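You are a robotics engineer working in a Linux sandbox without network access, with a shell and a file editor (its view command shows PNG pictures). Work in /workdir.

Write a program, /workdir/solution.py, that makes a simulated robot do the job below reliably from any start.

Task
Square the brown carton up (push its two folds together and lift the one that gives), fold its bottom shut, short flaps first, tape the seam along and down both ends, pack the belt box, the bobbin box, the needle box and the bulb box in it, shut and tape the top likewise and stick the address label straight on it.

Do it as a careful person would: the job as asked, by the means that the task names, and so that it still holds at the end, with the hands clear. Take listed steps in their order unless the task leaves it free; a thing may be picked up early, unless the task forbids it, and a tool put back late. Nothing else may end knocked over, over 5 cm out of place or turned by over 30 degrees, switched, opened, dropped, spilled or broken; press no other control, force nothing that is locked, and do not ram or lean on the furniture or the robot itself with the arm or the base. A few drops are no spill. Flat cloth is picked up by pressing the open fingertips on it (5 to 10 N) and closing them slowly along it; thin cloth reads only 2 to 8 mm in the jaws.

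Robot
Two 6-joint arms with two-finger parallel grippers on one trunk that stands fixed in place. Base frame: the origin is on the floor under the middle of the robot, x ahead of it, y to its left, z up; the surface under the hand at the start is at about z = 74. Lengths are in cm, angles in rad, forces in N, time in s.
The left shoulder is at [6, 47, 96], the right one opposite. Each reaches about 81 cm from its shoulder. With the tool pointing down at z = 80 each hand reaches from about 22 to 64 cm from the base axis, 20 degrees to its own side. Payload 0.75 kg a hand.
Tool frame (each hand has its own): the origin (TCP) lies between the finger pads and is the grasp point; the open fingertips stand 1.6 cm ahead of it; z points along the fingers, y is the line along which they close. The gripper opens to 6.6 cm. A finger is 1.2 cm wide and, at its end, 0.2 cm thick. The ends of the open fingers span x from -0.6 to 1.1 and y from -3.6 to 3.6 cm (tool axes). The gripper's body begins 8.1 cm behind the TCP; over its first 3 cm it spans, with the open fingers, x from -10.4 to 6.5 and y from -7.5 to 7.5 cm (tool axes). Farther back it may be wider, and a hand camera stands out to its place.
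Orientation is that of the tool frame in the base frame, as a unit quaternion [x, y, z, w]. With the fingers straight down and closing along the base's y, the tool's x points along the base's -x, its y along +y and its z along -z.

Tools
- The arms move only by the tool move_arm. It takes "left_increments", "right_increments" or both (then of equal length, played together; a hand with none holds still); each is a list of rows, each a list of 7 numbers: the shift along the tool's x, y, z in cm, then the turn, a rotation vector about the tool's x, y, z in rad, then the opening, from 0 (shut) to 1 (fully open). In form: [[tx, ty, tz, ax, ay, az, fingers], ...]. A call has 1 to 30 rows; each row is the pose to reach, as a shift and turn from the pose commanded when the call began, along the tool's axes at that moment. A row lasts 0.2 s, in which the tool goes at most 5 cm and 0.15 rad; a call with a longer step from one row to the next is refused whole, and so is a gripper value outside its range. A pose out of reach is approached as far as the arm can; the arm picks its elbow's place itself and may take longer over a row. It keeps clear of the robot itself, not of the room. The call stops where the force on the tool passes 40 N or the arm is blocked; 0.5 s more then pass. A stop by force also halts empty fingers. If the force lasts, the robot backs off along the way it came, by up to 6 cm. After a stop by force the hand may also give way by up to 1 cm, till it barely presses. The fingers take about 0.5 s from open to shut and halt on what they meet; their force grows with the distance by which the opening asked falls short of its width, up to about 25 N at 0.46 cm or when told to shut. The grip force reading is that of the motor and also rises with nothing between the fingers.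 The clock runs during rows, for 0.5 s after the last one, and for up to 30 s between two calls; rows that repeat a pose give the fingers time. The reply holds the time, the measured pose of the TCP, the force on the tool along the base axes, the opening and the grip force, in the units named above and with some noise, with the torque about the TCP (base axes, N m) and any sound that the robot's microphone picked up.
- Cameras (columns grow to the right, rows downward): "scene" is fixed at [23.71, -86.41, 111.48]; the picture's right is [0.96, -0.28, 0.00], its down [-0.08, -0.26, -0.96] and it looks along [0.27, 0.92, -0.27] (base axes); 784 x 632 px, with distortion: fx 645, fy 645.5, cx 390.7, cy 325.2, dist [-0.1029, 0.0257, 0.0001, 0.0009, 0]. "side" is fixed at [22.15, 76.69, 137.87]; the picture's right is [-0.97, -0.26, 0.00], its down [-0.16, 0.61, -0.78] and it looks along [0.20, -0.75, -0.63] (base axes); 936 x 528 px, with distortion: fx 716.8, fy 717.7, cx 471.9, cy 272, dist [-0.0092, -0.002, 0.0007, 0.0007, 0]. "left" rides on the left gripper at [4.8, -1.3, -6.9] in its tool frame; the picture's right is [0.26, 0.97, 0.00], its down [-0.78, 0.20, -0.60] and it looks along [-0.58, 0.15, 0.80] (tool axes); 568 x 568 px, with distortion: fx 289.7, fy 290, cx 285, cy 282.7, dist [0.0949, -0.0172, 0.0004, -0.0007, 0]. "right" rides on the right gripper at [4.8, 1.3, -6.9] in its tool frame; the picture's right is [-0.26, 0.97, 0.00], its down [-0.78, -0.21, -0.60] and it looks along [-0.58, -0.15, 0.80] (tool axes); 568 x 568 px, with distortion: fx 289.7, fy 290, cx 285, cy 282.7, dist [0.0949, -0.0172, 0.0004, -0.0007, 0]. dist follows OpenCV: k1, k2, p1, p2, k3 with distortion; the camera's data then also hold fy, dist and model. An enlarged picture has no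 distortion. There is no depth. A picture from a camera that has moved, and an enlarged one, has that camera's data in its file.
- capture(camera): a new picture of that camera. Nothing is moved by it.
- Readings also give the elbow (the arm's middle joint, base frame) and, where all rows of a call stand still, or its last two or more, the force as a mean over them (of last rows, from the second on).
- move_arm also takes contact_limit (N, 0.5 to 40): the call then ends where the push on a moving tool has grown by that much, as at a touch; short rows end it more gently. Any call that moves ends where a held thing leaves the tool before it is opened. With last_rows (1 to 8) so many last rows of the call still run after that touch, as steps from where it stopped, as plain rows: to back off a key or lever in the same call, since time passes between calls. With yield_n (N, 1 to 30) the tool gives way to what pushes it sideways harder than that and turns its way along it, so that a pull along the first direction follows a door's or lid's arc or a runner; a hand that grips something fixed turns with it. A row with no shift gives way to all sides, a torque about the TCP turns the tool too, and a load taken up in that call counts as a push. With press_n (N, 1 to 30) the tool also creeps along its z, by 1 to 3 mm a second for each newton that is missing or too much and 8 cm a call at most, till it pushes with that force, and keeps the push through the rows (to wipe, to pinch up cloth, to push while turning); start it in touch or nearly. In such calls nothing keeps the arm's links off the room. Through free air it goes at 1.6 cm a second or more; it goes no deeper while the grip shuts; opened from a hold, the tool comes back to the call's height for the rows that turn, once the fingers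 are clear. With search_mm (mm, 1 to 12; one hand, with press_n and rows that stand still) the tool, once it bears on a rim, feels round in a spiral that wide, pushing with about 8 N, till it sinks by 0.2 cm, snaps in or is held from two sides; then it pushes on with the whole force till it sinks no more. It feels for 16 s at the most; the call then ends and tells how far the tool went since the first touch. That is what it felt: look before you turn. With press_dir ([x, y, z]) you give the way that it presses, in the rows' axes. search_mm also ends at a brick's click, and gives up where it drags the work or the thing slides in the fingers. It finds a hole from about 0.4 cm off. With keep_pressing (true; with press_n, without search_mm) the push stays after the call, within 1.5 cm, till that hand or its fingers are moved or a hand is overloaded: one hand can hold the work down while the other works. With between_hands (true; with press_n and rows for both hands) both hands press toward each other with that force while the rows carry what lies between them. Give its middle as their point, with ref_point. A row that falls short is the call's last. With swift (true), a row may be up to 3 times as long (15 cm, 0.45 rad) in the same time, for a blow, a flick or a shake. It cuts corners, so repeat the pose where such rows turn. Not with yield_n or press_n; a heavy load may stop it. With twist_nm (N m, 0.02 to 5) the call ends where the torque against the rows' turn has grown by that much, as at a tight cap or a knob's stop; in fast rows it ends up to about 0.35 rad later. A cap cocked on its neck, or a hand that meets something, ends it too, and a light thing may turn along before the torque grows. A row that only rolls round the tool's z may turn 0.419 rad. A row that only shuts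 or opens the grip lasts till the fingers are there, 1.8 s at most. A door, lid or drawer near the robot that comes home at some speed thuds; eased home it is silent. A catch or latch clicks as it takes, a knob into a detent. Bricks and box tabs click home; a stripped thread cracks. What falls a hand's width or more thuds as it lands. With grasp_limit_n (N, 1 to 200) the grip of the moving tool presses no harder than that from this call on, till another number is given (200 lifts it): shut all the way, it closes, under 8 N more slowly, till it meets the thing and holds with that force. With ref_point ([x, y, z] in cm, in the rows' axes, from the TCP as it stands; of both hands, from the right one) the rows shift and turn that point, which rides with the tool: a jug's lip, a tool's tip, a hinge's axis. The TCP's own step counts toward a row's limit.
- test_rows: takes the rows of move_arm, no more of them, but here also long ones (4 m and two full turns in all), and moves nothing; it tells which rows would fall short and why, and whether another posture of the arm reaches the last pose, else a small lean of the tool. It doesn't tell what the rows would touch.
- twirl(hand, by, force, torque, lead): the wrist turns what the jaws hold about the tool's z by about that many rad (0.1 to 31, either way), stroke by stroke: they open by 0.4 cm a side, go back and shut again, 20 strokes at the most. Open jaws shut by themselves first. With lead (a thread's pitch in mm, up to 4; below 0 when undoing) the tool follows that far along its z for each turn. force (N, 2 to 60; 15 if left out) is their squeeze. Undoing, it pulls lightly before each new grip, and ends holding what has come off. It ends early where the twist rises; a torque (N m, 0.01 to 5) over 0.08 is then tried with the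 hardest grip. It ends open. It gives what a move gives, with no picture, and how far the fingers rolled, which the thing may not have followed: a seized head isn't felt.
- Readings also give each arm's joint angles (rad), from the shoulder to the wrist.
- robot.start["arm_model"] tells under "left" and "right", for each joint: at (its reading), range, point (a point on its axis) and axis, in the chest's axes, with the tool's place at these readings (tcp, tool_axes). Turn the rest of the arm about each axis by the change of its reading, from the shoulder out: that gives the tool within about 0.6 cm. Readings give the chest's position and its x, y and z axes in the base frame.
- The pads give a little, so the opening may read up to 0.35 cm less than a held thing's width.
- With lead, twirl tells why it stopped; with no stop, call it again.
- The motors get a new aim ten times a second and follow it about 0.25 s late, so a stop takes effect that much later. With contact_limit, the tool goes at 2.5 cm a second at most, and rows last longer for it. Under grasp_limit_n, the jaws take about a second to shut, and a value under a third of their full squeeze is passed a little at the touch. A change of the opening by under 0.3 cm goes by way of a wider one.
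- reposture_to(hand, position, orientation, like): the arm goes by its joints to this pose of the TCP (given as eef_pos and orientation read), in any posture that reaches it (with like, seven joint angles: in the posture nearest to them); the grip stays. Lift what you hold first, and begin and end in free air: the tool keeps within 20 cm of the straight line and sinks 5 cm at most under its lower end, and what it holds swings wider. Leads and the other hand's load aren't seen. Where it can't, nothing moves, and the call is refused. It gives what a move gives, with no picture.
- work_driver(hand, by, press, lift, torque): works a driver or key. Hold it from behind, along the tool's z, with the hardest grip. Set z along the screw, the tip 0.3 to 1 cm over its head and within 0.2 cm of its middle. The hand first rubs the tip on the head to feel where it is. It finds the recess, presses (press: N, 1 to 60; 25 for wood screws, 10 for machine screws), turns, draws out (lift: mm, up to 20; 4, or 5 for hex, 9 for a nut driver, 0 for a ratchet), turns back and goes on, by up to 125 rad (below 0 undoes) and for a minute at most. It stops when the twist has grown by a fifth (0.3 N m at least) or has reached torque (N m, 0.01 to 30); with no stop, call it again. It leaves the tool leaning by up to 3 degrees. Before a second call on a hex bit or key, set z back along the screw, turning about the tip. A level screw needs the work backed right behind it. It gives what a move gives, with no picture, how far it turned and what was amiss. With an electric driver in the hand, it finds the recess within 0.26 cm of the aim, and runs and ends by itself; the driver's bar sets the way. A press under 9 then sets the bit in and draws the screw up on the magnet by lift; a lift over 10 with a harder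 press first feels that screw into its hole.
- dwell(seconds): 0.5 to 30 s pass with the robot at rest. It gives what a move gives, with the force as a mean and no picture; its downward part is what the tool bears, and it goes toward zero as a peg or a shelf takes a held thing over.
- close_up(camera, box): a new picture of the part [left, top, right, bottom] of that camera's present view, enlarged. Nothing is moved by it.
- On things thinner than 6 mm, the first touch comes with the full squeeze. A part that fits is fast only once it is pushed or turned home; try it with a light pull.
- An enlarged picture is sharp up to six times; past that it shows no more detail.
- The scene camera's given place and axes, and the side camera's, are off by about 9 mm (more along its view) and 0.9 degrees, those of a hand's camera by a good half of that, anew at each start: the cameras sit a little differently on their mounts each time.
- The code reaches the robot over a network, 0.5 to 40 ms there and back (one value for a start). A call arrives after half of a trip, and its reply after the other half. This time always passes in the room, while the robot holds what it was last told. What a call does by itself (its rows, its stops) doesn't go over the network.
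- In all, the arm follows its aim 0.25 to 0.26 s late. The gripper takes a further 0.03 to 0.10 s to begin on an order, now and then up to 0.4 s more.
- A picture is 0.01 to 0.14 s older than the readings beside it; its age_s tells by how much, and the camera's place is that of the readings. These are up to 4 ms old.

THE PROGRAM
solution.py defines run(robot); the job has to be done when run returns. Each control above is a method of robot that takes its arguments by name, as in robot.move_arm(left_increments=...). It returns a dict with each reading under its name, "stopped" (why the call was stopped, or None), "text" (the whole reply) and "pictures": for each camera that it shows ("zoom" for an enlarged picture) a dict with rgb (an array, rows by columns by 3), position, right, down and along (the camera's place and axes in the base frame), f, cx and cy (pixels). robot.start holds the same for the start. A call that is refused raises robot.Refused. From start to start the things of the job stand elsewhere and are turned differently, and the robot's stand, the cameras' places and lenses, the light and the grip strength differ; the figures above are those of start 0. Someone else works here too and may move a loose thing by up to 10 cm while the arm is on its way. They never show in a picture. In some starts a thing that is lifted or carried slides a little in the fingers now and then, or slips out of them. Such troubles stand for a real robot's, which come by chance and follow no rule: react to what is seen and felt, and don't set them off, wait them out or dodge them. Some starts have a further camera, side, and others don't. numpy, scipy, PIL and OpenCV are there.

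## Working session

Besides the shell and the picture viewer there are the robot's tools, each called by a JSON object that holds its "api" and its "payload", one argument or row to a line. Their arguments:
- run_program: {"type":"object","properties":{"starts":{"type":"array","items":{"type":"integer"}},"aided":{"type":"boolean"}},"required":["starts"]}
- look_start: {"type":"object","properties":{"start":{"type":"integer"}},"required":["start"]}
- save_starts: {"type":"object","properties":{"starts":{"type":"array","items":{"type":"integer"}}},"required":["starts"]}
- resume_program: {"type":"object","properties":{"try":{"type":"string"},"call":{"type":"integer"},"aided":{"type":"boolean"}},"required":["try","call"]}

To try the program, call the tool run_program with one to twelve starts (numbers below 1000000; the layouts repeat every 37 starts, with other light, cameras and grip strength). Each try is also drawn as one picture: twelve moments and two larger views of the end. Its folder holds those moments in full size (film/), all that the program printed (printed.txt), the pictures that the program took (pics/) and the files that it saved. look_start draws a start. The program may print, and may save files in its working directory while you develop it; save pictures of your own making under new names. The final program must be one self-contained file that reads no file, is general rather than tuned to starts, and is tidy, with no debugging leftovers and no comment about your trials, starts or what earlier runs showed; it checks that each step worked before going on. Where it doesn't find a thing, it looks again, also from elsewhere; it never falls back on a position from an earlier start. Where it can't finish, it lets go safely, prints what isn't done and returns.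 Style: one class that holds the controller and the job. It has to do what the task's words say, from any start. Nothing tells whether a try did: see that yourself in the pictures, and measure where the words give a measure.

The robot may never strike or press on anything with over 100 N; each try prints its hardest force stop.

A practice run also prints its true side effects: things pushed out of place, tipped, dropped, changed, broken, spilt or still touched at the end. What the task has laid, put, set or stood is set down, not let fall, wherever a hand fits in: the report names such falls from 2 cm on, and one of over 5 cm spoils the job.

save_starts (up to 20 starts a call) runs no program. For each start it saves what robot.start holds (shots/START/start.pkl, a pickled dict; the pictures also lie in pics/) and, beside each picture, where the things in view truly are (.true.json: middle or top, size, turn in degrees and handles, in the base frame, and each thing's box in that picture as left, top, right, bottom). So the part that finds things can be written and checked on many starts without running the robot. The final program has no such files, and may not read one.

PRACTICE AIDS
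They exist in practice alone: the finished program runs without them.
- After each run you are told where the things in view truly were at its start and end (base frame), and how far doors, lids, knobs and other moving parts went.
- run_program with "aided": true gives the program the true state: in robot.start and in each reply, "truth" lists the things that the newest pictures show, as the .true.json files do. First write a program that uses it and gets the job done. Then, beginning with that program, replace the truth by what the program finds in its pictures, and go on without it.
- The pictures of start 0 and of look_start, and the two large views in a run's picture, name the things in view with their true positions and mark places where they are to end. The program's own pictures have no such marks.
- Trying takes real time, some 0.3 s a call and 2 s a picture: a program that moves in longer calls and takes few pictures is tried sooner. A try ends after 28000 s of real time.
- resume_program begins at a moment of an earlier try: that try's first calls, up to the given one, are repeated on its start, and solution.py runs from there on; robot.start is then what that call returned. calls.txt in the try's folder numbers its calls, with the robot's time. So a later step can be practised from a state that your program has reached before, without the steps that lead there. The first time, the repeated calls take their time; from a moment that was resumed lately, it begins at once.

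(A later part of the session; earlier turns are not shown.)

```bash
cd /workdir; sed -n 346,680p lib/job.py
```

```text
        def insist(condition, trouble):
            self.say("tips apart", self.tips_apart())
            if not condition:
                self.move(**{h: [shift(self.at(h), L[:3, 1] * OWN[h] * 0.5 + Z * z) for z in (0.3, 4)] for h in HANDS}, speed=5)
                self.find_lying(leeway=(8, 8, 20, 12, 0.01))
                raise Stuck(trouble)

        x = self.places["carton"]
        L, ways = self.line_up(frame(x[:2], x[2]), self.fold_way, self.find_lying, {LEFT: 0.7, RIGHT: 0.7})
        self.move(**{h: [L @ ways[h][0], self.push(h, L @ ways[h][1], -4 * Z)] for h in HANDS}, speed=4, hold=1)
        self.mark("on table")
        insist(max(self.tip_at(h)[2] for h in HANDS) < TABLE + 1.1, "the fingers do not get down beside the folds")
        for force in (4, 12):
            go((FLAT, force))
            insist(self.tips_apart() > 37, "the fingers slip over the folds")
        self.mark("clamp")
        go((12, 12), (22, 12), (32, 11), (45, 8))
        self.mark("45")
        insist(33 < self.tips_apart() < 36.3, "the carton did not open")
        go((54, 6), (62, 4), (70, 3), (82, 2))
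        self.mark("80")
        self.call("dwell", seconds=20)
        self.move(right=[self.between_folds(RIGHT, L, ways[RIGHT], 0, skew, 0) for skew in (70, 55, 40)])
        self.move(left=[shift(self.at(LEFT), L[:3, 1] * 0.8 + Z * z) for z in (1, 5)], right=shift(self.goal(RIGHT), Z * 1.5 - L[:3, 1] * 3.5))
        self.find_lying(40, leeway=(6, 6, 15, 15, 0.01))
        self.mark("rest")
        if self.places["carton"][3] < 24:
            raise Stuck("the carton fell flat again")

    # ---- the standing carton

    def carton(self):
        return frame(self.places["carton"][:2], self.places["carton"][2], self.level)

    def expect_flaps(self, short, long):
        self.upper = short, long
        self.note("carton", self.carton(), standing_carton(90, self.upper, self.feet))

    def find_standing(self, K=None, skew=90, doubt=2, reach=12):
        """Looks for the standing carton near a pose; doubt is how many degrees its skew may be off, and much doubt calls for a wider view."""
        def shape(skew, *upper):
            return placed(pose(Z * self.level), standing_carton(skew, upper, self.feet))

        K = self.carton() if K is None else K
        if doubt > 5:
            self.note("carton", shift(K, -Z * self.level), shape(skew, *self.upper))
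        views = [self.look_from(h, K[:3, 3], 36) for h in HANDS] + [self.look("scene")] if doubt > 5 else self.glances(*HANDS)
        x = self.find("carton", RIGHT, shape, "brown", np.r_[K[:2, 3], heading(K), skew, np.resize(self.upper, 4)],
                      (reach, reach, 20, doubt, 8, 8, 8, 8), views)
        self.note("carton", frame(x[:2], x[2]), shape(*x[3:]))
        self.say("standing", x)
        return self.carton()

    def tipping_grips(self, h, L, skew):
        """The roomiest ways to pinch the lying carton's upper flap, as numbers for on_upper_flap."""
        solids = self.around(L, lying_carton(skew))
        grips = [(skew, u, -OWN[h] * azimuth, roll, pitch)
                 for azimuth in (15, 25, 35, 45, 55, 65) for pitch in (8, 16, 24) for u in (0, -3, 3) for roll in (OWN[h], -OWN[h])]
        rooms = [min(self.rate(h, [L @ lying(skew) @ on_upper_flap(*grip, depth) for depth in (-1.5, 2.7)], touch=("carton",), opening=0.6, solids=solids), 1.2)
                 for grip in grips]
        return [grips[i] for i in np.argsort(np.negative(rooms), kind="stable")[:24] if rooms[i] > -0.9]

    def tipping_way(self, h, L, K, skew, grips):
        """A hand pinches the lying carton's upper flap and tips the carton up into the pose K."""
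        parts, way = carton_parts(skew=skew), []
        for s, lift in zip((0, 0.17, 0.33, 0.5, 0.67, 0.83, 1, 1), (0, 1, 2.5, 3.5, 3.5, 2.8, 1.8, -0.3)):
            T = blend(L @ lying(skew), K @ pose(np.zeros(3), rot(X * np.pi)), s)
            way.append(inv(L) @ shift(T, Z * (TABLE + lift - corners(placed(T, parts))[..., 2].min())))
        ways = ([shift(way[0] @ on_upper_flap(*grip, pitch, -1.5), Z * z) for z in (5, 0)]
                + [T @ on_upper_flap(*grip, pitch - k * (pitch > 8), 2.7) for k, T in enumerate(way)] + [way[-1] @ on_upper_flap(*grip, pitch - 7, -1.8)]
                for *grip, pitch in grips)
        return self.pick_way(h, L, ways, 1.0, ignore=("arm", "carton"), opening=0.6)

    def stand_up(self):
        """Tips the opened carton onto its top flaps."""
        x = self.places["carton"]
        L, skew = frame(x[:2], x[2]), x[3]
        grips = {h: self.tipping_grips(h, L, skew) for h in HANDS}
        places = nearby([39, (L @ lying(skew))[1, 3], 90], np.arange(-2, 5, 2), np.arange(-4, 9, 3), np.arange(-20, 21, 10))
        (K, h), room = self.best([(shift(K, Z * UPSIDE_DOWN), h) for K in places for h in HANDS],
                                 lambda o: self.room_for(placed(o[0], standing_carton(skew))) - 0.5,
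                                 lambda o: min(self.bend_way(h, o[0], skew)[1] for h in HANDS),
                                 lambda o: self.tipping_way(o[1], L, o[0], skew, grips[o[1]])[1], enough=0.9)
        self.say("stand at", K[:2, 3], heading(K), h, room)
        self.park(HANDS[h == LEFT])
        L, ways = self.line_up(L, lambda h, L: self.tipping_way(h, L, K, skew, grips[h]), self.find_lying, {h: 0.6})
        way = list(L @ np.array(ways[h]))
        self.move(**{h: way[:2]}, speed=5)
        self.creep(h, blend(way[1], way[2], 0.25), way[2])
        self.move(grip={h: 0}, hold=2, grasp_limit_n=200)
        self.mark("pinch")
        self.lift("carton", BOARD, **{h: way[2:-1]})
        self.move(**{h: way[3:-1]}, turn=0.5)
        self.mark("stood")
        self.release(**{h: 0.6})
        self.move(**{h: way[-1]})
        self.find_standing(K, skew=skew + 5, doubt=10)

    def bend_grips(self, h, K, skew, slant, roll, lift=0):
        """A pinch on a long flap, near the corner that is sharp at first."""
        s, f = OWN[h], rad(skew)
        return K @ tip([s * (6.3 + 7.5 * np.cos(f)), s * (7.5 * np.sin(f) + BOARD / 2), -LEDGE - 3.2 + lift],
                       axes(-Z - X * s * np.tan(rad(slant)), Y * roll))

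    def bend_way(self, h, K, skew, goal=None):
        """From above the flap down to it, and on till the carton is bent far past square at the goal."""
        goal = K if goal is None else goal
        path = [(K, skew, 4.5), (K, skew, 0)] + [(blend(K, goal, s), skew + (BENT - skew) * s, 0) for s in (0.2, 0.4, 0.6, 0.8, 1) if goal is not K]
        ways = [[inv(K) @ self.bend_grips(h, T, f, slant, roll, lift) for T, f, lift in path]
                for slant in (25, 33, 40) for roll in (-OWN[h], OWN[h])]
        return self.pick_way(h, K, ways, ignore=("arm", "carton"), opening=0.5)

    def square_up(self):
        """Pinches both long flaps and pushes the folds on, far past square, so that the carton springs back to square."""
        for attempt in range(4):
            K, skew = self.carton(), self.places["carton"][3]
            if skew > 85:
                return
            goal, room = self.best([shift(T, Z * self.level) for T in nearby([38, -3, 70], np.arange(-3, 7, 3), np.arange(-18, 13, 3), np.arange(-20, 41, 10))],
                                   lambda T: min(self.room_for(placed(blend(K, T, s), standing_carton(skew + (BENT - skew) * s))) for s in (0.5, 1)) - 0.5,
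                                   *[lambda T, h=h: self.slide_way(h, T, T)[1] for h in HANDS],
                                   *[lambda T, h=h: self.bend_way(h, K, skew, T)[1] for h in HANDS], enough=1.2)
            self.say("bend at", goal[:2, 3], heading(goal), room)
            K, ways = self.line_up(K, lambda h, K: self.bend_way(h, K, skew, goal), lambda: self.find_standing(skew=skew, doubt=4), {LEFT: 0.55, RIGHT: 0.55})
            ways = {h: list(K @ np.array(way)) for h, way in ways.items()}
            self.move(**{h: ways[h][:2] for h in HANDS}, speed=6)
            self.move(grip={LEFT: 0, RIGHT: 0}, hold=2, grasp_limit_n=200)
            self.mark("pinched")
            self.lift("carton", BOARD, **{h: ways[h][1:] for h in HANDS})
            tips = {h: [apply(T, [0, 0, TIP]) for T in ways[h][1:]] for h in HANDS}
            toward = [unit(a - b) for a, b in zip(tips[LEFT], tips[RIGHT])]
            pushes = {h: [self.push(h, T, -OWN[h] * u * force) for T, u, force in zip(ways[h][1:], toward, (0, 2, 3.5, 5, 7, 10))] for h in HANDS}
            self.move(**{h: pushes[h][1:] for h in HANDS}, speed=5, hold=2)
            self.mark("bent")
            self.say("tips apart", self.tips_apart(), np.linalg.norm(tips[LEFT][-1] - tips[RIGHT][-1]))
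            self.call("dwell", seconds=20)
            grips = {h: inv(self.bend_grips(h, goal, BENT, 0, 1)) @ ways[h][-1] for h in HANDS}
            back = {h: [self.bend_grips(h, goal, f, 0, 1) @ grips[h] for f in (120, 105, 90)] for h in HANDS}
            self.move(**back, speed=6, hold=1)
            self.release(left=0.55, right=0.55)
            self.move(**{h: shift(back[h][-1], Z * 5) for h in HANDS})
            self.find_standing(goal, skew=88, doubt=8)
            self.mark("square")
        raise Stuck("the carton does not stay square")

    def slide_way(self, h, K, goal, lifted=True):
        """A pinch on a short flap, from above it to where the carton is set down."""
        s, steps = OWN[h], [(0, 4.5), (0, 0), *[(share, 0.8 * lifted) for share in np.linspace(0, 1, 5)], (1, -0.2), (1, 4.5)]
        ways = [[inv(K) @ shift(blend(K, goal, share), Z * z) @ tip([s * HALF[SHORT], 0, HINGE[SHORT] + 4.5], axes(-Z + Y * s * np.tan(rad(slant)), X * roll))
                 for share, z in steps] for slant in (10, 22, 35, 0, -12) for roll in (-s, s)]
        return self.pick_way(h, K, ways, ignore=("arm", "carton"), opening=0.55)

    def slide(self, goal):
        """Takes the open carton by its short flaps and carries it just over the table; where only one hand reaches, that drags it."""
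        for attempt in range(7):
            K = self.carton()
            if span(K, goal, 1.3, 0.08) < 1:
                return
            hands = [h for h in HANDS if self.slide_way(h, K, K)[1] > -1] or HANDS
            shares = (1, 0.7, 0.5, 0.3) if len(hands) == 2 else (0.4, 0.2)
            stop = self.best([blend(K, goal, share) for share in shares], *[lambda T, h=h: self.slide_way(h, K, T)[1] for h in hands], enough=0.6)[0]
            K, ways = self.line_up(K, lambda h, K: self.slide_way(h, K, stop, len(hands) - 1), self.find_standing, dict.fromkeys(hands, 0.55))
            ways = {h: list(K @ np.array(way)) for h, way in ways.items()}
            self.move(**{h: ways[h][:2] for h in hands}, speed=6)
            self.move(grip=dict.fromkeys(hands, 0), hold=2, grasp_limit_n=200)
            self.lift("carton", BOARD, **{h: ways[h][1:-1] for h in hands})
            self.move(**{h: ways[h][2:-1] for h in hands}, speed=7, turn=0.45, hold=1)
            self.mark("carried")
            self.release(**dict.fromkeys(hands, 0.55))
            self.move(**{h: ways[h][-1] for h in hands})
            self.find_standing(stop)
        raise Stuck("the carton does not get to its place")

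    # ---- shutting and taping

    def short_way(self, h, K):
        ways = [[shift(on_short_flap(h, 0, slant, 1.8), Z * z) for z in (2.8, 0)] + [on_short_flap(h, a, slant) for a in SHORT_STEPS]
                for slant in (9, 13, 17)]
        return self.pick_way(h, K, ways, ignore=("arm", "carton"), opening=0)

    def long_way(self, h, K):
        start = self.upper[LONG]
        way = [on_long_flap(h, K, start, gap) for gap in (4, 2)] + [on_long_flap(h, K, a) for a in np.linspace(start, 90, 8)]
        return self.pick_way(h, K, [list(inv(K) @ np.array(way))], ignore=("arm", "carton"), opening=0)

    def tape_room(self, K):
        """The hands' room for taping; the empty carton may turn a little while its flaps are folded."""
        ways = [[K @ frame((0, 0), turn) @ gun_at(*at) @ inv(GUN_HELD) for at in TAPE_WAY] for turn in ((0,) if self.feet else (-7, 2))]
        return min(*[self.rate(RIGHT, way, ("arm", "carton", "gun"), opening=0.3, load=gun_spheres(GUN_HELD)) for way in ways],
                   self.rate(LEFT, [beside_seam(K, 3), beside_seam(K)], ("arm", "carton"), opening=0))

    def work_place(self):
        """Where the hands can shut and tape the carton."""
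        K = self.carton()
        places = [shift(T, Z * self.level) for T in nearby([37.5, -11, 147], np.arange(-4.5, 8, 1.5), np.arange(-4.5, 17, 1.5), np.arange(-15, 22, 3))]
        closed = standing_carton(90, (90, 90), 90)
        goal, room = self.best(places, self.tape_room, lambda T: self.label_grip(T, self.around(T, closed))[1] + 0.3 if self.feet else np.inf, *[lambda T, h=h, way=way: way(h, T)[1] for h in HANDS for way in (self.short_way, self.long_way)], lambda T: self.hold_way(LEFT, T)[1],
                               lambda T: min(self.room_for(placed(blend(K, T, s), standing_carton(90, self.upper, self.feet))) for s in (0.5, 1)),
                               *[lambda T, h=h: self.slide_way(h, T, T)[1] for h in HANDS], enough=1.3)
        self.say("work at", goal[:2, 3], heading(goal), room)
        return goal

    def to_work(self):
        self.slide(self.work_place())

    def fold(self, K, kind, ways, angles, force):
        """Both hands shut their fingers and follow their ways, pushing two flaps through these angles."""
        self.move(**{h: K @ ways[h][0] for h in HANDS}, grip={LEFT: 0, RIGHT: 0}, hold=1)
        pushes = {h: [self.push(h, K @ T, -(K @ flap(kind, OWN[h] * (1 - 2 * kind), a))[:3, 1] * np.interp(a, [angles[0], 40 + angles[0] / 2, angles[-1]], [0, 2, force]))
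                      for T, a in zip(ways[h][2:], angles)] for h in HANDS}
        self.move(**{h: [K @ ways[h][1]] + pushes[h] for h in HANDS}, speed=6, hold=1)
        short = max(self.tip_at(h)[2] - apply(K @ ways[h][-1], Z * TIP)[2] for h in HANDS)
        self.say("fold short by", short)
        return short < 1.6

    def fold_short_flaps(self):
        """Presses both short flaps deep into the carton and holds them there, so that they spring back to level."""
        K, ways = self.line_up(self.carton(), self.short_way, self.find_standing, {LEFT: 0.7, RIGHT: 0.7})
        self.fold(K, SHORT, ways, SHORT_STEPS, 3.5)
        self.mark("short 155")
        self.call("dwell", seconds=20)
        self.move(**{h: [shift(K @ ways[h][i], Z * z) for i, z in ((-2, 0), (-3, 0.3), (-5, 0.8), (-7, 1), (-8, 6))] for h in HANDS})
        self.expect_flaps(90, self.upper[LONG])
        self.mark("short free")

    def fold_long_flaps(self):
        """Shuts both long flaps and holds them, so that they spring back to a low roof only."""
        K, ways = self.line_up(self.carton(), self.long_way, self.find_standing, {LEFT: 0.7, RIGHT: 0.7})
        if not self.fold(K, LONG, ways, np.linspace(self.upper[LONG], 90, 8), 7):
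            raise Stuck("they do not go down")
        self.mark("long 90")
        self.call("dwell", seconds=20)
        self.move(**{h: [on_long_flap(h, K, a, gap) for a, gap in ((90, 0.3), (70, 0.5), (50, 1), (45, 3))] for h in HANDS})
        self.expect_flaps(90, ROOF)
        self.mark("long free")

    def gun_way(self, h, G):
        """From above the handle down to it; the hand is turned a little where its wrist would be at its stop."""
        ways = [[shift(GUN_GRIP, Z * z) @ pose(np.zeros(3), rot(Z * rad(turn))) for z in (9, 0, 21)] for turn in (0, 2, -2, 4, -4, 6, -6, 8, -8)]
        return self.best(ways, lambda way: self.rate(h, G @ np.array(way), ("arm", "gun", "table"), opening=0.8), enough=0.2)

    def take_gun(self):
        """Lifts the gun by its handle; it swings down in the jaws till the handle's end rests against the palm."""
        x = self.places["tape gun"]
        G, ways = self.line_up(frame(x[:2], x[2], GUN_HEIGHT), self.gun_way,
                               lambda: self.find_gun([self.look(RIGHT)], self.places["tape gun"], (12, 12, 30)), {RIGHT: 0.8})
        P = G @ self.gun_way(RIGHT, G)[0][1]
        if self.gun_home is None or span(G, self.gun_home, 3.5, 0.25) > 1:
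            self.gun_home = G
        self.move(right=[shift(P, Z * 6), shift(P, Z * 2.5)])
        self.creep(RIGHT, shift(P, Z * 1.2), P)
        self.move(grip={RIGHT: 0}, hold=3, grasp_limit_n=200)
        self.mark("gun grip")
        self.lift("tape gun", GUN_WIDTH, right=[P])
        self.way_back, self.gun_out, self.held = {}, True, GUN_HELD
        self.forget("gun")
        self.move(right=shift(P, Z * 21), speed=6, hold=4)
        self.load[RIGHT] = gun_spheres(self.held)
        self.mark("gun up")
        if not self.has_gun():
            raise Stuck("it slipped from the jaws")

    def has_gun(self):
        return self.gun_out and self.gap(RIGHT) > GUN_WIDTH - 0.8

    def hold_way(self, h, K):
        ways = [[astride(np.eye(4), height, pitch, turn) for height in (7, 0)] for turn in (0, -8, 8) for pitch in (52, 58)]
        return self.pick_way(h, K, ways, ignore=("arm", "carton"), opening=1)

    def hold_flaps(self):
        """Presses both long flaps down with the open left fingers."""
        K, ways = self.line_up(self.carton(), self.hold_way, self.find_standing, {LEFT: 1.0})
        above, down = K @ np.array(ways[LEFT])
        self.move(left=[above] + [self.push(LEFT, blend(above, down, s), -force * Z) for s, force in ((0.55, 1), (1, 10), (1, 16))], speed=5, hold=2)
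        self.expect_flaps(90, 90)
        self.mark("held")
        self.say("held at", self.tip_at(LEFT)[2] - self.level - TOP)
        if self.tip_at(LEFT)[2] > self.level + TOP + 1.6:
            raise Stuck("the flaps do not go down")

    def sight_gun(self):
        """Measures with the left camera how the gun sits in the right jaws."""
        view = self.look(LEFT)
        view["pose"] = inv(self.at(RIGHT)) @ view["pose"]

        def held(x):
            return pose(x[:3], rot(rad(x[3:]))) @ GUN_HELD

        x, tally = fit_outline([view, dict(view, colour="red", part=1)], lambda x: placed(held(x), GUN_BODY), np.zeros(6),
                               [0.6, 0.1, 0.6, 2, 8, 2], "red or orange", reaches=(40, 24, 14, 8, 5, 4))
        self.held = held(x)
        self.load[RIGHT] = gun_spheres(self.held)
        self.say("gun", x, tally.tolist())

    def roll(self, K, *steps, speed=4):
        """Leads the roller through steps of place, height, the gun's angle, and the push along the seam and down."""
        way = []
        for along, height, angle, ahead, down in (np.r_[step, 0, 0][:5] for step in steps):
            G = K @ gun_at(along, height, angle)
            T = self.within_reach(RIGHT, G @ inv(self.held), apply(G, ROLLER))
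            way.append(self.push(RIGHT, T, K[:3, 0] * ahead - Z * down, apply(self.held, ROLLER)))
        self.move(right=way, speed=speed, turn=0.4)

    def lay(self, K, rips, approach, stroke, retreat):
        """Rolls a stretch of tape on; where the roll is not heard to unwind, it goes over it again a little to one side."""
        for side in (0, 0.9, -0.9, 1.7, -1.7):
            T = K @ pose(Y * side)
            if approach:
                self.roll(T, *approach, speed=7)
                self.settle(RIGHT)
            self.mark("approach")
            self.heard = []
            self.roll(T, *stroke)
            self.mark("stroke")
            if self.heard.count("rip") >= rips:
                return T
            self.say("no rips at", side, stroke[0])
            self.roll(T, *retreat)
        if approach:
            self.roll(K, *approach)
        self.roll(K, *stroke)
        return K

    def tape(self):
        """Rolls the tape up the far end, along the seam and down the near end, and cuts it."""
        K, wall, top = self.carton(), END + ROLLER_RADIUS, ROLLER_RADIUS
        G = K @ gun_at(-15, 2.5, -10)
        self.travel(RIGHT, self.within_reach(RIGHT, G @ inv(self.held), apply(G, ROLLER)), pace=0.6, margin=1)
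        self.sight_gun()
        self.lay(K, 1, [(-15.5, 0, -15), (-15, -5, -20)], [(-wall, -5, -20, 2), (-wall, -5, -20, 6), (-wall, -0.5, -20, 6), (-wall, 0.5, -20, 4)],
                 [(-wall, 0.5, -20), (-15, 0.5, -20)])
        self.roll(K, (-wall, 1, -20), (-wall - 0.3, top + 1.3, -10), (-10.5, top + 1.3, 0))
        self.sight_gun()
        T = self.lay(K, 2, [(-10.5, top + 1.2, 0)], [(-10.5, top, 0, 0, 8), (-2.5, top, 6, 1, 8), (-2.5, top, 6, 0, 8)],
```

```bash
cd /workdir; sed -n 681,1000p lib/job.py
```

```text
                     [(-2.5, top + 1.5, 6), (-10.5, top + 1.5, 0)])
        self.move(left=shift(self.goal(LEFT), Z * 7))
        self.travel(LEFT, beside_seam(K, 3), opening=0, margin=1)
        self.move(left=self.push(LEFT, beside_seam(K), -12 * Z), speed=5)
        b, f = self.variant
        self.mark("swapped")
        for at in ((2, top, 8 + (b - 8) * 0.35, 1, f), (6.5, top, 8 + (b - 8) * 0.7, 1, f), (10.3, top, b, 1, f), (11.8, top, 45, 1, 6)):
            self.roll(T, at)
            self.mark("at %.0f" % at[0])
        self.roll(T, (wall, top + 0.3, 48), (wall + 1.2, top, 55))
        self.lay(T, 1, [(wall + 1.2, -0.4, 57)], [(wall, -0.4, 57, -6.5), (wall, -5.5, 57, -6.5, 1)], [(wall + 1.2, -5.5, 57)])
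        self.heard = []
        self.roll(K, (wall, -6, 50), (wall + 2, -6.5, 30), (18, -5, 22), speed=6)
        for at in ((19, 1, 15), (19, 5, 10), (22, 5, 10)):
            if "snap" not in self.heard:
                self.roll(K, at, speed=6)
        self.mark("cut")
        self.move(left=shift(self.goal(LEFT), Z * 7))

    def return_gun(self):
        """Sets the gun's head down where it lay and lowers the handle, which swings back in the jaws."""
        if not self.has_gun():
            return
        G = self.gun_home @ pose(-X)
        R, pad = (G @ self.gun_way(RIGHT, G)[0][1])[:3, :3], np.array([0, 0, 1.0])
        sag = np.arcsin(-(R @ self.held[:3, 0])[2])
        grips = [apply(turn_about(G, apply(G, GUN_NOSE), G[:3, 1] * a) @ inv(self.held), pad) for a in np.linspace(sag, 0, 6)]
        arc = [pose(np.maximum(p - R @ pad, [-99, -99, TABLE + TIP + 0.6]), R) for p in grips]
        self.travel(RIGHT, shift(arc[0], Z * 4), pace=0.6, margin=1)
        self.settle(RIGHT)
        self.mark("over its place")
        self.move(right=arc, speed=5, hold=1)
        self.mark("laid")
        self.release(right=0.8)
        self.gun_out = False
        self.move(right=shift(arc[-1], Z * 10))
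        self.find_gun([self.look(RIGHT)], np.r_[G[:2, 3], heading(G)], (6, 6, 20))

    def check_tape(self):
        """Looks at both ends and along the seam: everywhere the colour must differ from that of the board beside it."""
        def blueness(view, F, along, across):
            uv = project(view, apply(F, np.array(grid(along + np.linspace(-0.5, 0.5, 5), across, (0,)))[:, :3]))
            red, _, blue = view["rgb"][tuple(uv[sample(view["hidden"], uv, 1, 0) == 0].round().astype(int).T[::-1])].T
            return np.median(blue / (red + 1.0)) if len(red) > 10 else np.nan

        self.park(LEFT)
        K = self.find_standing()
        faces = [(h, K @ pose([OWN[h] * END, 0, TOP - 2.7], axes(X * OWN[h], Y)), (-1.3, 1.3)) for h in (RIGHT, LEFT)]
        for h, F, bare in faces + [(LEFT, K @ pose(Z * TOP), np.linspace(-9.7, 9.7, 7))]:
            views = []
            while len(bare):
                if len(views) == 3:
                    self.say("bare", h, F[2, 2].round(), np.array(bare))
                    raise Stuck("a stretch of the seam is bare")
                views.append(self.look_from(h, apply(F, [np.mean(bare), 0, 0]), 29, views, F[:3, 2]))
                bare = [spot for spot in bare if not abs(blueness(views[-1], F, spot, np.linspace(-1.3, 1.3, 6))
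                                                         - blueness(views[-1], F, spot, np.r_[-6:-3.9:0.5, 4:6.1:0.5])) > 0.08]

    # ---- turning over and packing

    def turning_way(self, K, goal, height, sense, lag=0):
        """The poses of the carton's middle from upside down to upright, each with the angle by which the hand has turned."""
        start, end = (shift(T, Z * (CLASP - T[2, 3])) for T in (K, goal))
        high = frame([np.clip(goal[0, 3], 35.5, 40), goal[1, 3]], 180, height)
        steps = ([(start, 0)] + [(blend(shift(start, Z * 3), high, s), 0) for s in (0, 0.33, 0.67)] + [(high, a) for a in range(0, 180, 15)]
                 + [(T, 180 + lag) for T in (high, blend(high, shift(end, Z * 3), 0.5), shift(end, Z * 3), shift(end, -Z * 0.3))])
        return [(T @ pose(np.zeros(3), rot(Y * rad(a * sense))), a) for T, a in steps]

    def clasp_way(self, h, steps):
        """From beside a long wall to it and along with the carton."""
        ways = [[on_wall(h, *steps[0], slant, 2.5)] + [on_wall(h, T, a, slant) for T, a in steps] + [on_wall(h, *steps[-1], slant, 2.5)]
                for slant in (0, 12, 24, 34)]
        return self.pick_way(h, np.eye(4), ways, ignore=("arm", "carton"), opening=float(h == LEFT))

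    def packing_place(self):
        """Where the left hand can reach both the boxes and the inside of the upright carton."""
        places = [shift(T, Z * UPRIGHT) for T in nearby([36, -2, 185], np.arange(-6, 5, 2), np.arange(-10, 11, 2), np.arange(-20, 31, 10))]
        spread, grips = standing_carton(90, (0, SPREAD), 90), {name: self.box_grips(name) for name in BOXES}
        goal, room = self.best(places, lambda K: self.room_for(placed(K, spread)) - 0.5,
                               *[lambda K, name=name: self.box_ways(name, K, grips[name], spread)[1] + 0.55 for name in BOXES],
                               *[lambda K, h=h: min(self.slide_way(h, K, K)[1], self.spread_way(h, K)[1]) for h in HANDS], enough=1.0)
        self.say("pack at", goal[:2, 3], heading(goal), room)
        return goal

    def sight_turn(self, T, parts):
        """By how many degrees the clasped carton is turned past the pose T."""
        view = self.look("scene")
        fits = [fit_outline([view], lambda x: placed(T @ pose(x[:3], rot(rad(x[3:]))), parts), [0, 0, 0, 0, angle, 0], [1, 1, 1, 4, 20, 4], "brown")
                for angle in (0, -30, 30, -60, 60)]
        x, tally = max(fits, key=lambda fit: fit[1][0] @ [2, -1])
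        self.say("turn", x, tally)
        return x[4]

    def turn_over(self):
        """Lifts the carton between the open left and the shut right fingers and turns it upright."""
        goal, parts = self.packing_place(), placed(pose(Z * (UPSIDE_DOWN - CLASP)), standing_carton(90, (90, 90)))

        def plan(K, turns=((91, 1), (91, -1), (94, 1), (94, -1), (97, 1), (97, -1))):
            return self.best(turns, lambda turn: min(self.room_for(placed(T, parts)) for T, a in self.turning_way(K, goal, *turn)[1:]) - 0.5,
                             *[lambda turn, h=h: self.clasp_way(h, self.turning_way(K, goal, *turn))[1] for h in HANDS])[0]

        def press(poses, force):
            self.move(**{h: [self.push(h, ways[h][i + 1], way[i][0][:3, 1] * OWN[h] * force) for i in poses] for h in HANDS}, hold=1)

        K, ways = self.line_up(self.carton(), lambda h, K: self.in_frame(K, *self.clasp_way(h, self.turning_way(K, goal, *plan(K)))),
                               self.find_standing, {LEFT: 1.0, RIGHT: 0.0})
        height, sense = plan(K)
        way = self.turning_way(K, goal, height, sense)
        ways = {h: self.clasp_way(h, way)[0] for h in HANDS}
        self.say("turn", height, sense)
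        press([0], 0)
        press([0], 8)
        self.mark("clasped")
        press(range(1, 5), 9)
        press(range(4, len(way) - 3), 14)
        self.mark("turned")
        lag, upright = 0, way[-4][0]
        for attempt in range(2):
            behind = -sense * self.sight_turn(upright, parts)
            if abs(behind) < 12:
                break
            lag = self.best([lag + behind * share for share in (1, 0.7, 0.4, 0)],
                            lambda lag: self.clasp_way(LEFT, self.turning_way(K, goal, height, sense, lag)[-4:])[1], enough=0.3)[0]
            way = self.turning_way(K, goal, height, sense, lag)[-4:]
            ways = {h: self.clasp_way(h, way)[0] for h in HANDS}
            press([0], 14)
            self.mark("caught up")
        press(range(len(way) - 3, len(way) - 1), 14)
        press([len(way) - 1], 7)
        self.mark("down")
        press([len(way) - 1], 0)
        self.move(**{h: [ways[h][-1], shift(ways[h][-1], Z * 3)] for h in HANDS})
        self.level, self.feet, self.upper = UPRIGHT, 90, (0, 0)
        self.find_standing(goal)

    def in_frame(self, T, way, room):
        return list(inv(T) @ np.array(way)), room

    def spread_way(self, h, K):
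        steps = [(25, 4), (25, 0), (0, 0), (-25, 0), (-50, 0), (-75, 0), (-45, 0), (-15, 0), (-10, 6)]
        ways = [[tip(apply(flap(LONG, -OWN[h], angle), [0, -0.5, 5.5]) + Z * z, lean(90 * OWN[h] + turn, pitch)) for angle, z in steps]
                for pitch in (55, 62) for turn in (0, 15, -15)]
        return self.pick_way(h, K, ways, ignore=("arm", "carton"), opening=0)

    def spread_flaps(self):
        """Bends both long flaps outward to make room for the hand."""
        for attempt in range(3):
            K, ways = self.line_up(self.carton(), self.spread_way, self.find_standing, {LEFT: 0.7, RIGHT: 0.7})
            ways = {h: list(K @ np.array(way)) for h, way in ways.items()}
            self.move(**{h: ways[h][0] for h in HANDS}, grip={LEFT: 0, RIGHT: 0}, hold=1)
            self.move(**{h: ways[h][1:6] for h in HANDS}, hold=10)
            self.mark("spread")
            self.move(**{h: ways[h][6:] for h in HANDS})
            self.expect_flaps(0, SPREAD)
            self.park(RIGHT)
            self.move(grip={LEFT: 1.0})
            self.find_standing()
            if self.places["carton"][[5, 7]].max() < SPREAD + 10:
                return
        raise Stuck("the carton's flaps do not stay spread")

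    def box_grips(self, name):
        """The grips that have room at a box, each with its way down to it."""
        (length, width, height), x = BOXES[name][1], self.places[name]
        B = frame(x[:2], x[2], TRAY_FLOOR + height / 2)
        grips = [tip([offset, 0, height / 2 - 1.25], lean(0, pitch)) for offset in (0, 0.8, 1.6, -0.8) for pitch in (76, 70, 64, 83, 90)]
        options = [(grip, [shift(B @ frame((0, 0), turn) @ grip, Z * z) for z in (6, 3, 0)]) for grip in grips for turn in (0, 180, 172, 188)]
        return [option for option in options if self.rate_pick(name, option[1], self.around(np.eye(4), {})) > -1.5]

    def rate_pick(self, name, way, solids):
        return self.rate(LEFT, way, ("arm", name), opening=(BOXES[name][1][1] + 1.6) / FULL_GAP, touch=("tray", "table"), solids=solids)

    def box_ways(self, name, K, grips, carton=None):
        """A grip, the way down to a box and the way down to its slot in the carton."""
        (length, width, height), (slot, floor) = BOXES[name][1], SLOTS[name]
        solids = self.solids if carton is None else self.around(K, carton)
        seat = pose([slot, 0, floor + height / 2 - UPRIGHT], rot(-Y * rad(7) * np.sign(slot)) @ rot(Z * np.pi / 2))
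        options = ((grip, pick, [K @ shift(seat @ grip, [0, side, z]) for z in np.linspace(TABLE + 19.5 - floor, 0, 7)])
                   for side in (0, 0.6, 1.2) for grip, pick in grips)
        return self.best(options, lambda o: self.rate(LEFT, o[2], ("arm", *BOXES), opening=(width + 0.8) / FULL_GAP, solids=solids),
                         lambda o: self.rate_pick(name, o[1], solids), enough=0.8)

    def pack_box(self, name):
        length, width, height = BOXES[name][1]

        def find():
            return self.find_box(name, self.glances(LEFT), self.places[name], (12, 12, 30))

        def choose(h, B):
            option, room = self.box_ways(name, self.carton(), self.box_grips(name))
            if option is None:
                raise Stuck("the hand has no room at it")
            return self.in_frame(B, option[1], room)

        self.line_up(find(), choose, find, {LEFT: 1.0})
        (grip, pick, place), room = self.box_ways(name, self.carton(), self.box_grips(name))
        self.say(name, "room", room, self.places[name])
        self.travel(LEFT, pick[0], margin=1)
        self.move(left=pick[1], grip={LEFT: min((width + 1.6) / FULL_GAP, 1)})
        self.creep(LEFT, blend(pick[1], pick[2], 0.6), pick[2])
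        self.move(grip={LEFT: 0}, hold=4, grasp_limit_n=14)
        self.mark("gripped", [LEFT])
        self.lift(name, width, left=pick[::-1])
        self.forget(name)
        self.load[LEFT] = np.c_[apply(inv(grip), np.outer((-1, 0, 1), X * (length - width) / 2)), np.full(3, width / 2 + 0.3)]
        self.move(left=pick[0])
        self.travel(LEFT, place[0], margin=1.5)
        self.settle(LEFT)
        self.move(left=place[1:-1])
        self.creep(LEFT, blend(place[-2], place[-1], 0.6))
        self.move(left=self.push(LEFT, place[-1], -2 * Z), speed=3, hold=1)
        if self.gap(LEFT) < width - 0.8:
            raise Stuck("it slipped from the jaws")
        self.release(left=(width + 0.6) / FULL_GAP)
        self.move(left=place[-2::-1], speed=12)
        self.move(grip={LEFT: 1.0})
        self.boxes("up")

    # ---- the label

    def peel_way(self, L, grip, solids=None):
        """From before the label's overhang to it, and up and back with it."""
        ways = [[label_at(BITE - LABEL[0] / 2 + ahead, z, pitch) @ grip for ahead, z in ((-4, 1), (-2.2, 0), (0, 0), (0, 0.8), (-1.5, 3), (-4, 11))]
                for pitch in (32, 38, 26, 44)]
        return self.pick_way(RIGHT, L, ways, 1.0, touch=("feeder",), opening=0.5, solids=solids)

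    def label_way(self, K, grip, solids=None):
        """The way that lands the label's free end on the carton first, and then draws the fingers out from under it."""
        free = LABEL[0] - BITE
        steps = [(LABEL[0] / 2 - free * np.cos(a), free * np.sin(a) + z) for a, z in zip(rad([43, 43, 36, 24, 12, 7]), (3, 0, 0, 0, 0, 0))]
        ways = [[K @ LABEL_SPOT @ label_at(*step, pitch) @ grip for step in steps + [(-6, 1.8), (-8, 2.4), (-8, 6)]] for pitch in (32, 38, 44)]
        return self.pick_way(RIGHT, np.eye(4), ways, 1.0, touch=("carton",), opening=0.2, solids=solids, load=np.zeros((0, 4)))

    def label_grip(self, K, solids=None):
        """The grip on the label that leaves the hand most room at both the feeder and the carton, and that room."""
        L = frame(self.places["address label"][:2], self.places["address label"][2], LABEL_HEIGHT)
        grips = [tip([BITE - LABEL[0] / 2, 0, 0], lean(turn, 0, roll)) for turn in (0, 12, -12, 24, -24, 36, -36) for roll in (90, -90)]
        return self.best(grips, lambda grip: self.peel_way(L, grip, solids)[1], lambda grip: self.label_way(K, grip, solids)[1], enough=1.0)

    def take_label(self):
        """Pinches the label's overhang and draws it off the feeder."""
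        self.park(LEFT)
        x = self.places["address label"]
        above = self.look_from(RIGHT, [*x[:2], LABEL_HEIGHT])
        L = self.find_label([above, self.look("scene")], x, (12, 12, 30))
        grip = self.label_grip(self.carton())[0]
        L, ways = self.line_up(L, lambda h, L: self.peel_way(L, grip),
                               lambda: self.find_label([self.look(RIGHT), above], self.places["address label"], (12, 12, 30)), {RIGHT: 0.8})
        way = list(L @ np.array(ways[RIGHT]))
        self.say("label", self.places["address label"], grip[:3, 2])
        self.move(right=way[1], grip={RIGHT: 0.45}, speed=5)
        self.creep(RIGHT, blend(way[1], way[2], 0.6), way[2])
        self.move(right=way[3], grip={RIGHT: 0}, speed=1.5, hold=3, grasp_limit_n=200)
        self.mark("label pinched")
        self.move(right=way[4:], speed=4)
        self.held = inv(grip)
        self.load[RIGHT] = np.c_[apply(self.held, [(x, y, -1 - x / 4) for x in (-4, 0, 4.5) for y in (-2.8, 2.8)]), np.full(6, 1.5)]
        self.mark("label up")

    def sight_label(self):
        """Measures with the left camera how the label sits in the right jaws."""
        T, views = self.at(RIGHT) @ self.held, []
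        for attempt in range(3):
            views.append(self.look_from(LEFT, T[:3, 3], 26, views, T[:3, 2]))
            x, tally = fit_outline(views[-1:], lambda x: placed(T @ frame(x[:2], x[2]), hanging_label(x[3])), [0, 0, 0, 14], [0.7, 0.7, 6, 4], "white",
                                   reaches=(40, 24, 14, 8, 5, 4))
            self.say("label in hand", x, tally)
            if tally[0, 0] > max(0.65 * tally[0, 1], 20):
                self.held = self.held @ frame(x[:2], x[2])
                return
        raise Stuck("the label is not in the jaws")

    def lay_label(self):
        """Lays the label on the carton's top, along the seam; the left hand holds the carton while the right one lets go."""
        self.travel(RIGHT, self.label_way(self.carton(), inv(self.held))[0][0], margin=1.5, pace=0.5)
        self.sight_label()
        K = self.find_standing()
        self.load[RIGHT] = np.zeros((0, 4))
        way = self.label_way(K, inv(self.held))[0]
        self.move(right=way[0], speed=4)
        self.settle(RIGHT)
        self.creep(RIGHT, *way[1:6])
        self.mark("label laid")
        pin = self.best([[beside_seam(K, z, along) for z in (3, 0)] for along in (-2, -5, 1, 3)],
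                        lambda way: self.rate(LEFT, way, ("carton",), opening=0))[0]
        self.travel(LEFT, pin[0], opening=0, margin=1)
        self.move(left=self.push(LEFT, pin[1], -12 * Z), speed=5)
        self.release(right=0.18)
        self.move(right=way[6:], speed=3)
        self.mark("label free")
        self.move(left=shift(pin[0], Z * 3))
        self.park(LEFT)

    def press_label(self):
        """Finds the label on the carton and presses it on all over, with the open and with the shut fingers."""
        spot = self.carton() @ LABEL_SPOT
        views = [self.look_from(RIGHT, spot[:3, 3]), self.look("scene")]
        x = self.find("address label", RIGHT, lambda: placed(pose(Z * (spot[2, 3] - LABEL_HEIGHT)), LABEL_SHAPE), "white",
                      np.r_[spot[:2, 3], heading(spot)], (6, 6, 30), views)
        spot = frame(x[:2], x[2], spot[2, 3])
        self.say("label off by", (inv(self.find_standing() @ LABEL_SPOT) @ spot)[:2, 3], heading(inv(self.carton() @ LABEL_SPOT) @ spot))
        rows = [[tip([along, 0, 1.2], lean(turn, pitch)) for along in np.linspace(-4.6, 4.6, 5)] for pitch in (65, 55, 75, 45) for turn in (0, 180)]
        dabs = spot @ np.array(self.pick_way(RIGHT, spot, rows, touch=("carton",), opening=0.75)[0])
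        self.travel(RIGHT, shift(dabs[0], Z * 2), opening=0.75, margin=1.5)
        for opening, row in ((0.75, dabs), (0, dabs[::-1])):
            self.move(grip={RIGHT: opening}, hold=2)
            self.move(right=[P for T in row for P in (T, *(self.push(RIGHT, shift(T, -Z * 1.2), -force * Z) for force in (9, 10)), T)], speed=5)
        self.move(right=shift(dabs[0], Z * 5))
        self.park(RIGHT)
        self.mark("label stuck")

    def say(self, *words):
        print(*words)
```

```bash
cd /workdir; cat lib/dj.py; cat dryall.sh; cat dry.py
```

```text
import pickle,os,glob,json,time,traceback,sys
from job import *
import see
np.set_printoptions(precision=1,suppress=True,linewidth=200)
INDEX='/workdir/runs/states.txt'
def draw(v,solids=None,colour=None):
    im=np.ascontiguousarray(v['rgb'][...,::-1]);im[v['hidden']]=im[v['hidden']]*.7
    if colour: im[cv2.Canny((colour_map(v,colour)>.5).astype(np.uint8)*255,50,100)>0]=(255,0,0)
    if solids: im[cv2.Canny(silhouette(v,corners(solids))*255,50,100)>0]=(0,255,0)
    return im
class Shell:
    def __init__(s,start): s.start=start
class DJ(Job):
    shoot=();loud=True;dry=False;edge=28
    def __init__(s,robot):
        if 'arm_model' in robot.start and robot.start.get('t',0)<1e-6:
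            super().__init__(robot);s.n=0
        else:
            key=np.r_[robot.start['t']/20,robot.start['left_eef_pos'],robot.start['right_eef_pos']]
            rows=[json.loads(l) for l in open(INDEX)]
            row=min(rows[::-1],key=lambda r:np.abs(np.array(r[1])-key).sum());print('resume',row[0],np.abs(np.array(row[1])-key).sum().round(2))
            s.__dict__.update(pickle.load(open(row[0],'rb')));s.robot=robot;s.last=robot.start;s.limits[5]=-3.034,3.034
        s.shots=[];s.truth={t['name']:t for t in robot.start.get('truth',[])};s.heard=[]
    heard=[]
    def save(s,name):
        d=lambda:{k:v for k,v in s.__dict__.items() if k not in('robot','shots','last','truth','shoot','loud','until','guns','watch','patience','quiet','variant')}
        if s.dry: pickle.dump(d(),open(f'/workdir/tmp/dry/{s.tag}_last.pkl','wb'))
        else:
            if s.lastcall!='move_arm': s.call('dwell',seconds=.5)
            path=os.path.abspath(f's{s.n}.pkl');pickle.dump(d(),open(path,'wb'))
            key=np.r_[s.last['t']/20,s.last['left_eef_pos'],s.last['right_eef_pos']]
            open(INDEX,'a').write(json.dumps([path,key.tolist(),s.n])+'\n');print(f'== {s.done} {name} #{s.n}')
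        if s.until and s.until in name: raise Done()
    def call(s,name,**kw):
        s.n+=1;s.lastcall=name;r=super().call(name,**kw)
        if r.get('pictures'):
            for t in r.get('truth',[]):s.truth[t['name']]=t
            s.moved(r.get('truth',[]))
        if name=='move_arm':
            extra=[l for l in r['text'].split('\n') if not l.startswith(('left_','right_','chest','t:','stops so far')) and 'joints allow' not in l]
            if extra: print('   !',s.n,str(extra)[:150])
        return r
    def moved(s,truth):
        known=s.__dict__.setdefault('known',{})
        for t in truth:
            n=t['name']
            if n.startswith(('brown carton','folded')) or 'centre' not in t or (n=='red tape gun' and s.gun_out) or n==getattr(s,'held_name',0) and s.way_back or (n=='address label' and s.done>26): continue
            p=np.r_[t['centre'],t.get('tilt',0)/10];o=known.get(n)
            if o is None or np.abs(p-o[0]).max()>.55:
                if o is not None: print(f'   MOVED {n} #{o[1]}..{s.n} by',p[:3]-o[0][:3],'tilt',t.get('tilt'))
                known[n]=[p,s.n]
            else: o[1]=s.n
    def say(s,*w): print('  ',*[round(float(x),2) if isinstance(x,float) else x for x in w])
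    def force(s,h): return np.array(s.last[h+'_contact_force'])
    def mark(s,tag,hands=HANDS):
        if len(s.load[RIGHT]) and getattr(s,'guns',0): s.gun_truth(tag)
        elif s.loud: print(tag,'#%d'%s.n,*[f"{h[0]}: tip {s.tip_at(h)} err {s.at(h)[:3,3]-s.goal(h)[:3,3]} F {s.force(h).round(0)} g {s.gap(h)}" for h in hands])
        if s.shoot=='all' or tag in s.shoot: s.snap(tag)
    def boxes(s,tag):
        if not getattr(s,'watch',0) or s.dry: return
        s.truth={};s.look(LEFT);c=s.truth.get('brown carton inside')
        print(tag,s.n,'tip',s.tip_at(LEFT),c and c['top'][:2],*[f"{n[:3]}{t['centre']}t{t['tilt']}" for n in BOXES for t in [s.truth.get(n)] if t and t['centre'][1]<12])
    def gun_truth(s,tag):
        K=s.carton();s.truth={};s.call('capture',camera='scene')
        if 'red tape gun' not in s.truth: s.call('capture',camera='right')
        g=s.truth.get('red tape gun');T=s.at(RIGHT);est=apply(inv(K)@T@s.held,ROLLER)-Z*TOP
        if not g or s.done not in(10,24): print(tag,'#%d'%s.n,'g',s.gap(RIGHT));return
        def G(x): return T@s.held@pose(x[:3],rot(x[3:]))
        def r(x): return np.r_[apply(G(x),[0,1.5,0])-g['centre'],apply(G(x),[-9.5,0,0])-g['handles'][0],(np.degrees(np.arccos(G(x)[2,2]))-g['tilt'])*.2,(np.abs(G(x)[2,:3])@[15.35,6.25,2.9]*2-np.diff(g['foot_top_z']))*.5,(inv(T)@G(x))[[0,2],1]*4]
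        Gt=G(least_squares(r,np.zeros(6)).x);c=s.truth.get('brown carton');Kt=K
        if c:
            Kt=frame(c['centre'][:2],heading(K)+(c['yaw']-heading(K)+90)%180-90,s.level);Kt=Kt@pose(Y*7.67*np.sign((inv(Kt)@K)[1,3]))
        A=inv(Kt)@Gt;B=inv(K)@T@s.held;b=lambda A:np.degrees(np.arctan2(-A[0,0],-A[2,0]))
        print(f' G {tag:8s} #{s.n} est',est,'true',apply(A,ROLLER)-Z*TOP,'axis',np.degrees(A[[0,2],2]).round(),'b %.0f/%.0f'%(b(B),b(A)),'K',(inv(K)@Kt)[:2,3],'%.0f'%heading(inv(K)@Kt),'g',s.gap(RIGHT),'cmd',apply(inv(K)@s.goal(RIGHT)@s.held,ROLLER)-Z*TOP)
    def snap(s,tag,centre=None,size=24):
        if centre is None:
            centre=np.mean([T[:3,3] for n,(T,_) in s.solids.items() if n.startswith('carton')] or [np.r_[s.places['carton'][:2],82]],0)
        v=s.scene_view;uv=project(v,centre);r=size*v['focal'][0]/np.linalg.norm(v['pose'][:3,3]-centre)
        uv=np.clip(uv,[r,r*.85],[783-r,631-r*.85])
        s.truth={};im=s.call('close_up',camera='scene',box=[int(uv[0]-r),int(uv[1]-r*.85),int(uv[0]+r),int(uv[1]+r*.85)])['pictures']['zoom']['rgb']
        s.add(im[...,::-1],tag);s.show(tag)
    def sketch(s,v,solids,colour):
        if not s.dry: s.add(draw(v,solids,colour),'fit')
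    def add(s,im,tag):
        im=np.ascontiguousarray(im);cv2.putText(im,f'{tag} #{s.n}',(8,34),0,im.shape[1]/600,(0,255,255),2);s.shots.append(im);cv2.imwrite(f'snap_{len(s.shots):02d}.jpg',im)
    def develop(s,camera,picture):
        v=super().develop(camera,picture)
        if camera=='scene' and v['rgb'].shape[:2]==(632,784): s.scene_view={k:v[k] for k in('pose','focal','centre')}
        VIEWS.append({k:v[k] for k in v});del VIEWS[:-8]
        return v
    def show(s,tag=''):
        o=[]
        for n,t in sorted(s.truth.items()):
            if 'now' in t:
                if abs(t['now'])>1.5 and n not in('brown carton back wall','brown carton left wall'): o.append(''.join(w[0] for w in n.split()[2:])+':%.0f'%t['now'])
            elif n=='brown carton':o.append(f"{t.get('centre')}y{t.get('yaw')}t{t.get('tilt')}")
        if o:print('   T',tag,' '.join(o))
    def sheet(s,cols=4,w=400):
        ims=[cv2.resize(i,(w,int(i.shape[0]*w/i.shape[1])),interpolation=cv2.INTER_AREA) for i in s.shots]
        if not ims:return
        H=max(i.shape[0] for i in ims);cols=min(cols,len(ims));M=np.zeros((H*((len(ims)+cols-1)//cols),cols*w,3),np.uint8)
        for k,i in enumerate(ims):M[k//cols*H:k//cols*H+i.shape[0],k%cols*w:k%cols*w+w]=i
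        cv2.imwrite('sheet.jpg',M);cv2.imwrite('/workdir/tmp/m.png',M)
    def trouble(s,what):
        print('   at',s.n,[f'{x.name}:{x.lineno}' for x in traceback.extract_tb(sys.exc_info()[2])][1:])
        if s.dry: raise Done()
        if hasattr(s,'scene_view'): s.snap('trouble');pickle.dump(VIEWS[-8:],open(f'trouble_{s.n}.pkl','wb'))
        s.troubles=getattr(s,'troubles',0)+1
        if s.troubles>s.patience: raise Done()
    patience=5;until=None
    def drive(s,until=None):
        t0=time.time();s.until=until;s.troubles=0;out=sys.stdout
        if s.quiet: sys.stdout=open('log.txt','w',buffering=1)
        try: s.work()
        except Done: pass
        except Exception: traceback.print_exc(file=sys.stdout);print('CRASH')
        finally:
            s.sheet();print('real %.0fs'%(time.time()-t0));sys.stdout=out
            if s.quiet: print(*[l[:170] for l in open('log.txt') if l.startswith(('Could','   at ','Not done','The carton','real','CRASH','   label off','   no rips','   bare'))],sep='')
    quiet=False
class Done(Exception): pass
VIEWS=[];GUNS=[]

class Dry(DJ):
    """offline: perfect tracking, things are where they are expected"""
    dry=True;loud=False
        s.__dict__.update(pickle.load(open(path,'rb')));s.shots=[];s.truth={};s.worst={};s.limits[5]=-3.034,3.034;s.last={};s.robot=Shell(0);s.robot.Refused=KeyboardInterrupt;s.done=s.done or 1;s.call('dwell');s.tag=os.path.basename(path)[:2]
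    def call(s,name,**kw):
        s.n+=1;s.last=dict(s.last,t=0,stopped=None,text='');s.heard=['rip']*5+['snap']
        for h in HANDS:
            q=np.zeros(7);q[JOINTS]=s.aim[h]-s.offset[h];s.last[h+'_joint angles']=q;T=s.fk(h,q[JOINTS]);s.last[h+'_eef_pos']=T[:3,3];s.last[h+'_orientation']=Rotation.from_matrix(T[:3,:3]).as_quat()
            s.last[h+'_finger_gap']=s.opening[h]*6.6
        return s.last
    def look(s,camera,*a): return {'rgb':np.zeros((2,2,3)),'camera':camera,'pose':s.at(camera)@s.mount[camera] if camera in HANDS else s.scene_view['pose']}
    def find(s,name,h,shape,colour,guess,leeway,views,least=0):
        s.places[name]=np.array(guess,float);return s.places[name]
    def mark(s,tag,hands=HANDS):
        g={h[0]+':'+k:round(float(v[0]),1) for h in HANDS for k,v in s.gaps(h,s.aim[h],('carton','table')).items() if v[0]<.3}
        if g and 'grip' not in tag and tag!='bent': print('   tight',tag,g)
    def sheet(s): pass
    def sight_gun(s): pass
    def sight_turn(s,*a): return 0
    def sight_label(s): T=s.at(RIGHT)@s.held;s.look_from(LEFT,T[:3,3],26,facing=T[:3,2])
    def check_tape(s): s.park(LEFT)
    def lift(s,*a,**k): pass
    def has_gun(s): return s.gun_out
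    def gap(s,h): return 6.6
    def fold(s,*a): super().fold(*a);return True
    def add(s,*a): pass
    def tips_apart(s): return 38.0 if s.tip_at(RIGHT)[2]<78 else 35.0
    def say(s,*w):
        if s.loud: print('  ',*[round(x,1) if isinstance(x,float) else x for x in w])
    def why(s,h,way,ignore=('arm',),**o):
        Q=s.ik(h,np.array(way));lee=s.leeway(h,Q)
        if lee.min()<=0:
            i=int(lee.argmin());return f'reach[{i}] q={np.round(Q[i],2).tolist()}'
        j=np.abs(np.diff(Q,axis=0)).max() if len(Q)>1 else 0
        g={k:(float(v.min()),int(v.argmin())) for k,v in s.gaps(h,Q,ignore,**o).items()}
        return f'lee {8*lee.min():.1f} q5min {Q[:,4].min():.2f} jump {j:.1f} '+' '.join(f'{k}[{i}]:{v:.1f}' for k,(v,i) in sorted(g.items(),key=lambda e:e[1][0])[:2])
#!/bin/bash
cd /workdir; export OMP_NUM_THREADS=1 OPENBLAS_NUM_THREADS=1
L=${@:-$(ls tmp/surveys | sed 's/.pkl//')}
mkdir -p tmp/dry; echo $L | tr ' ' '\n' | xargs -P2 -I{} sh -c 'python dry.py tmp/surveys/{}.pkl > tmp/dry/{}.txt 2>&1'
for i in $L; do echo "$i $(grep -E 'Could not|   at |Error|tight|real' tmp/dry/$i.txt | tr -s ' ' | tr '\n' '|' | cut -c1-260)"; done
import sys; sys.path.insert(0,'/workdir/lib')
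from dj import *
import job
job.locate=lambda views,shape,colour,guess,leeway,least=0: np.array(guess,float)+np.eye(len(guess))[-2]*9
paths=sys.argv[1:] or sorted(glob.glob('/workdir/tmp/surveys/*.pkl'))
for p in paths:
    print('##',p.split('/')[-1],end=' ');c=Dry(p);c.loud=len(paths)<8;c.drive(os.environ.get('UNTIL'))
```

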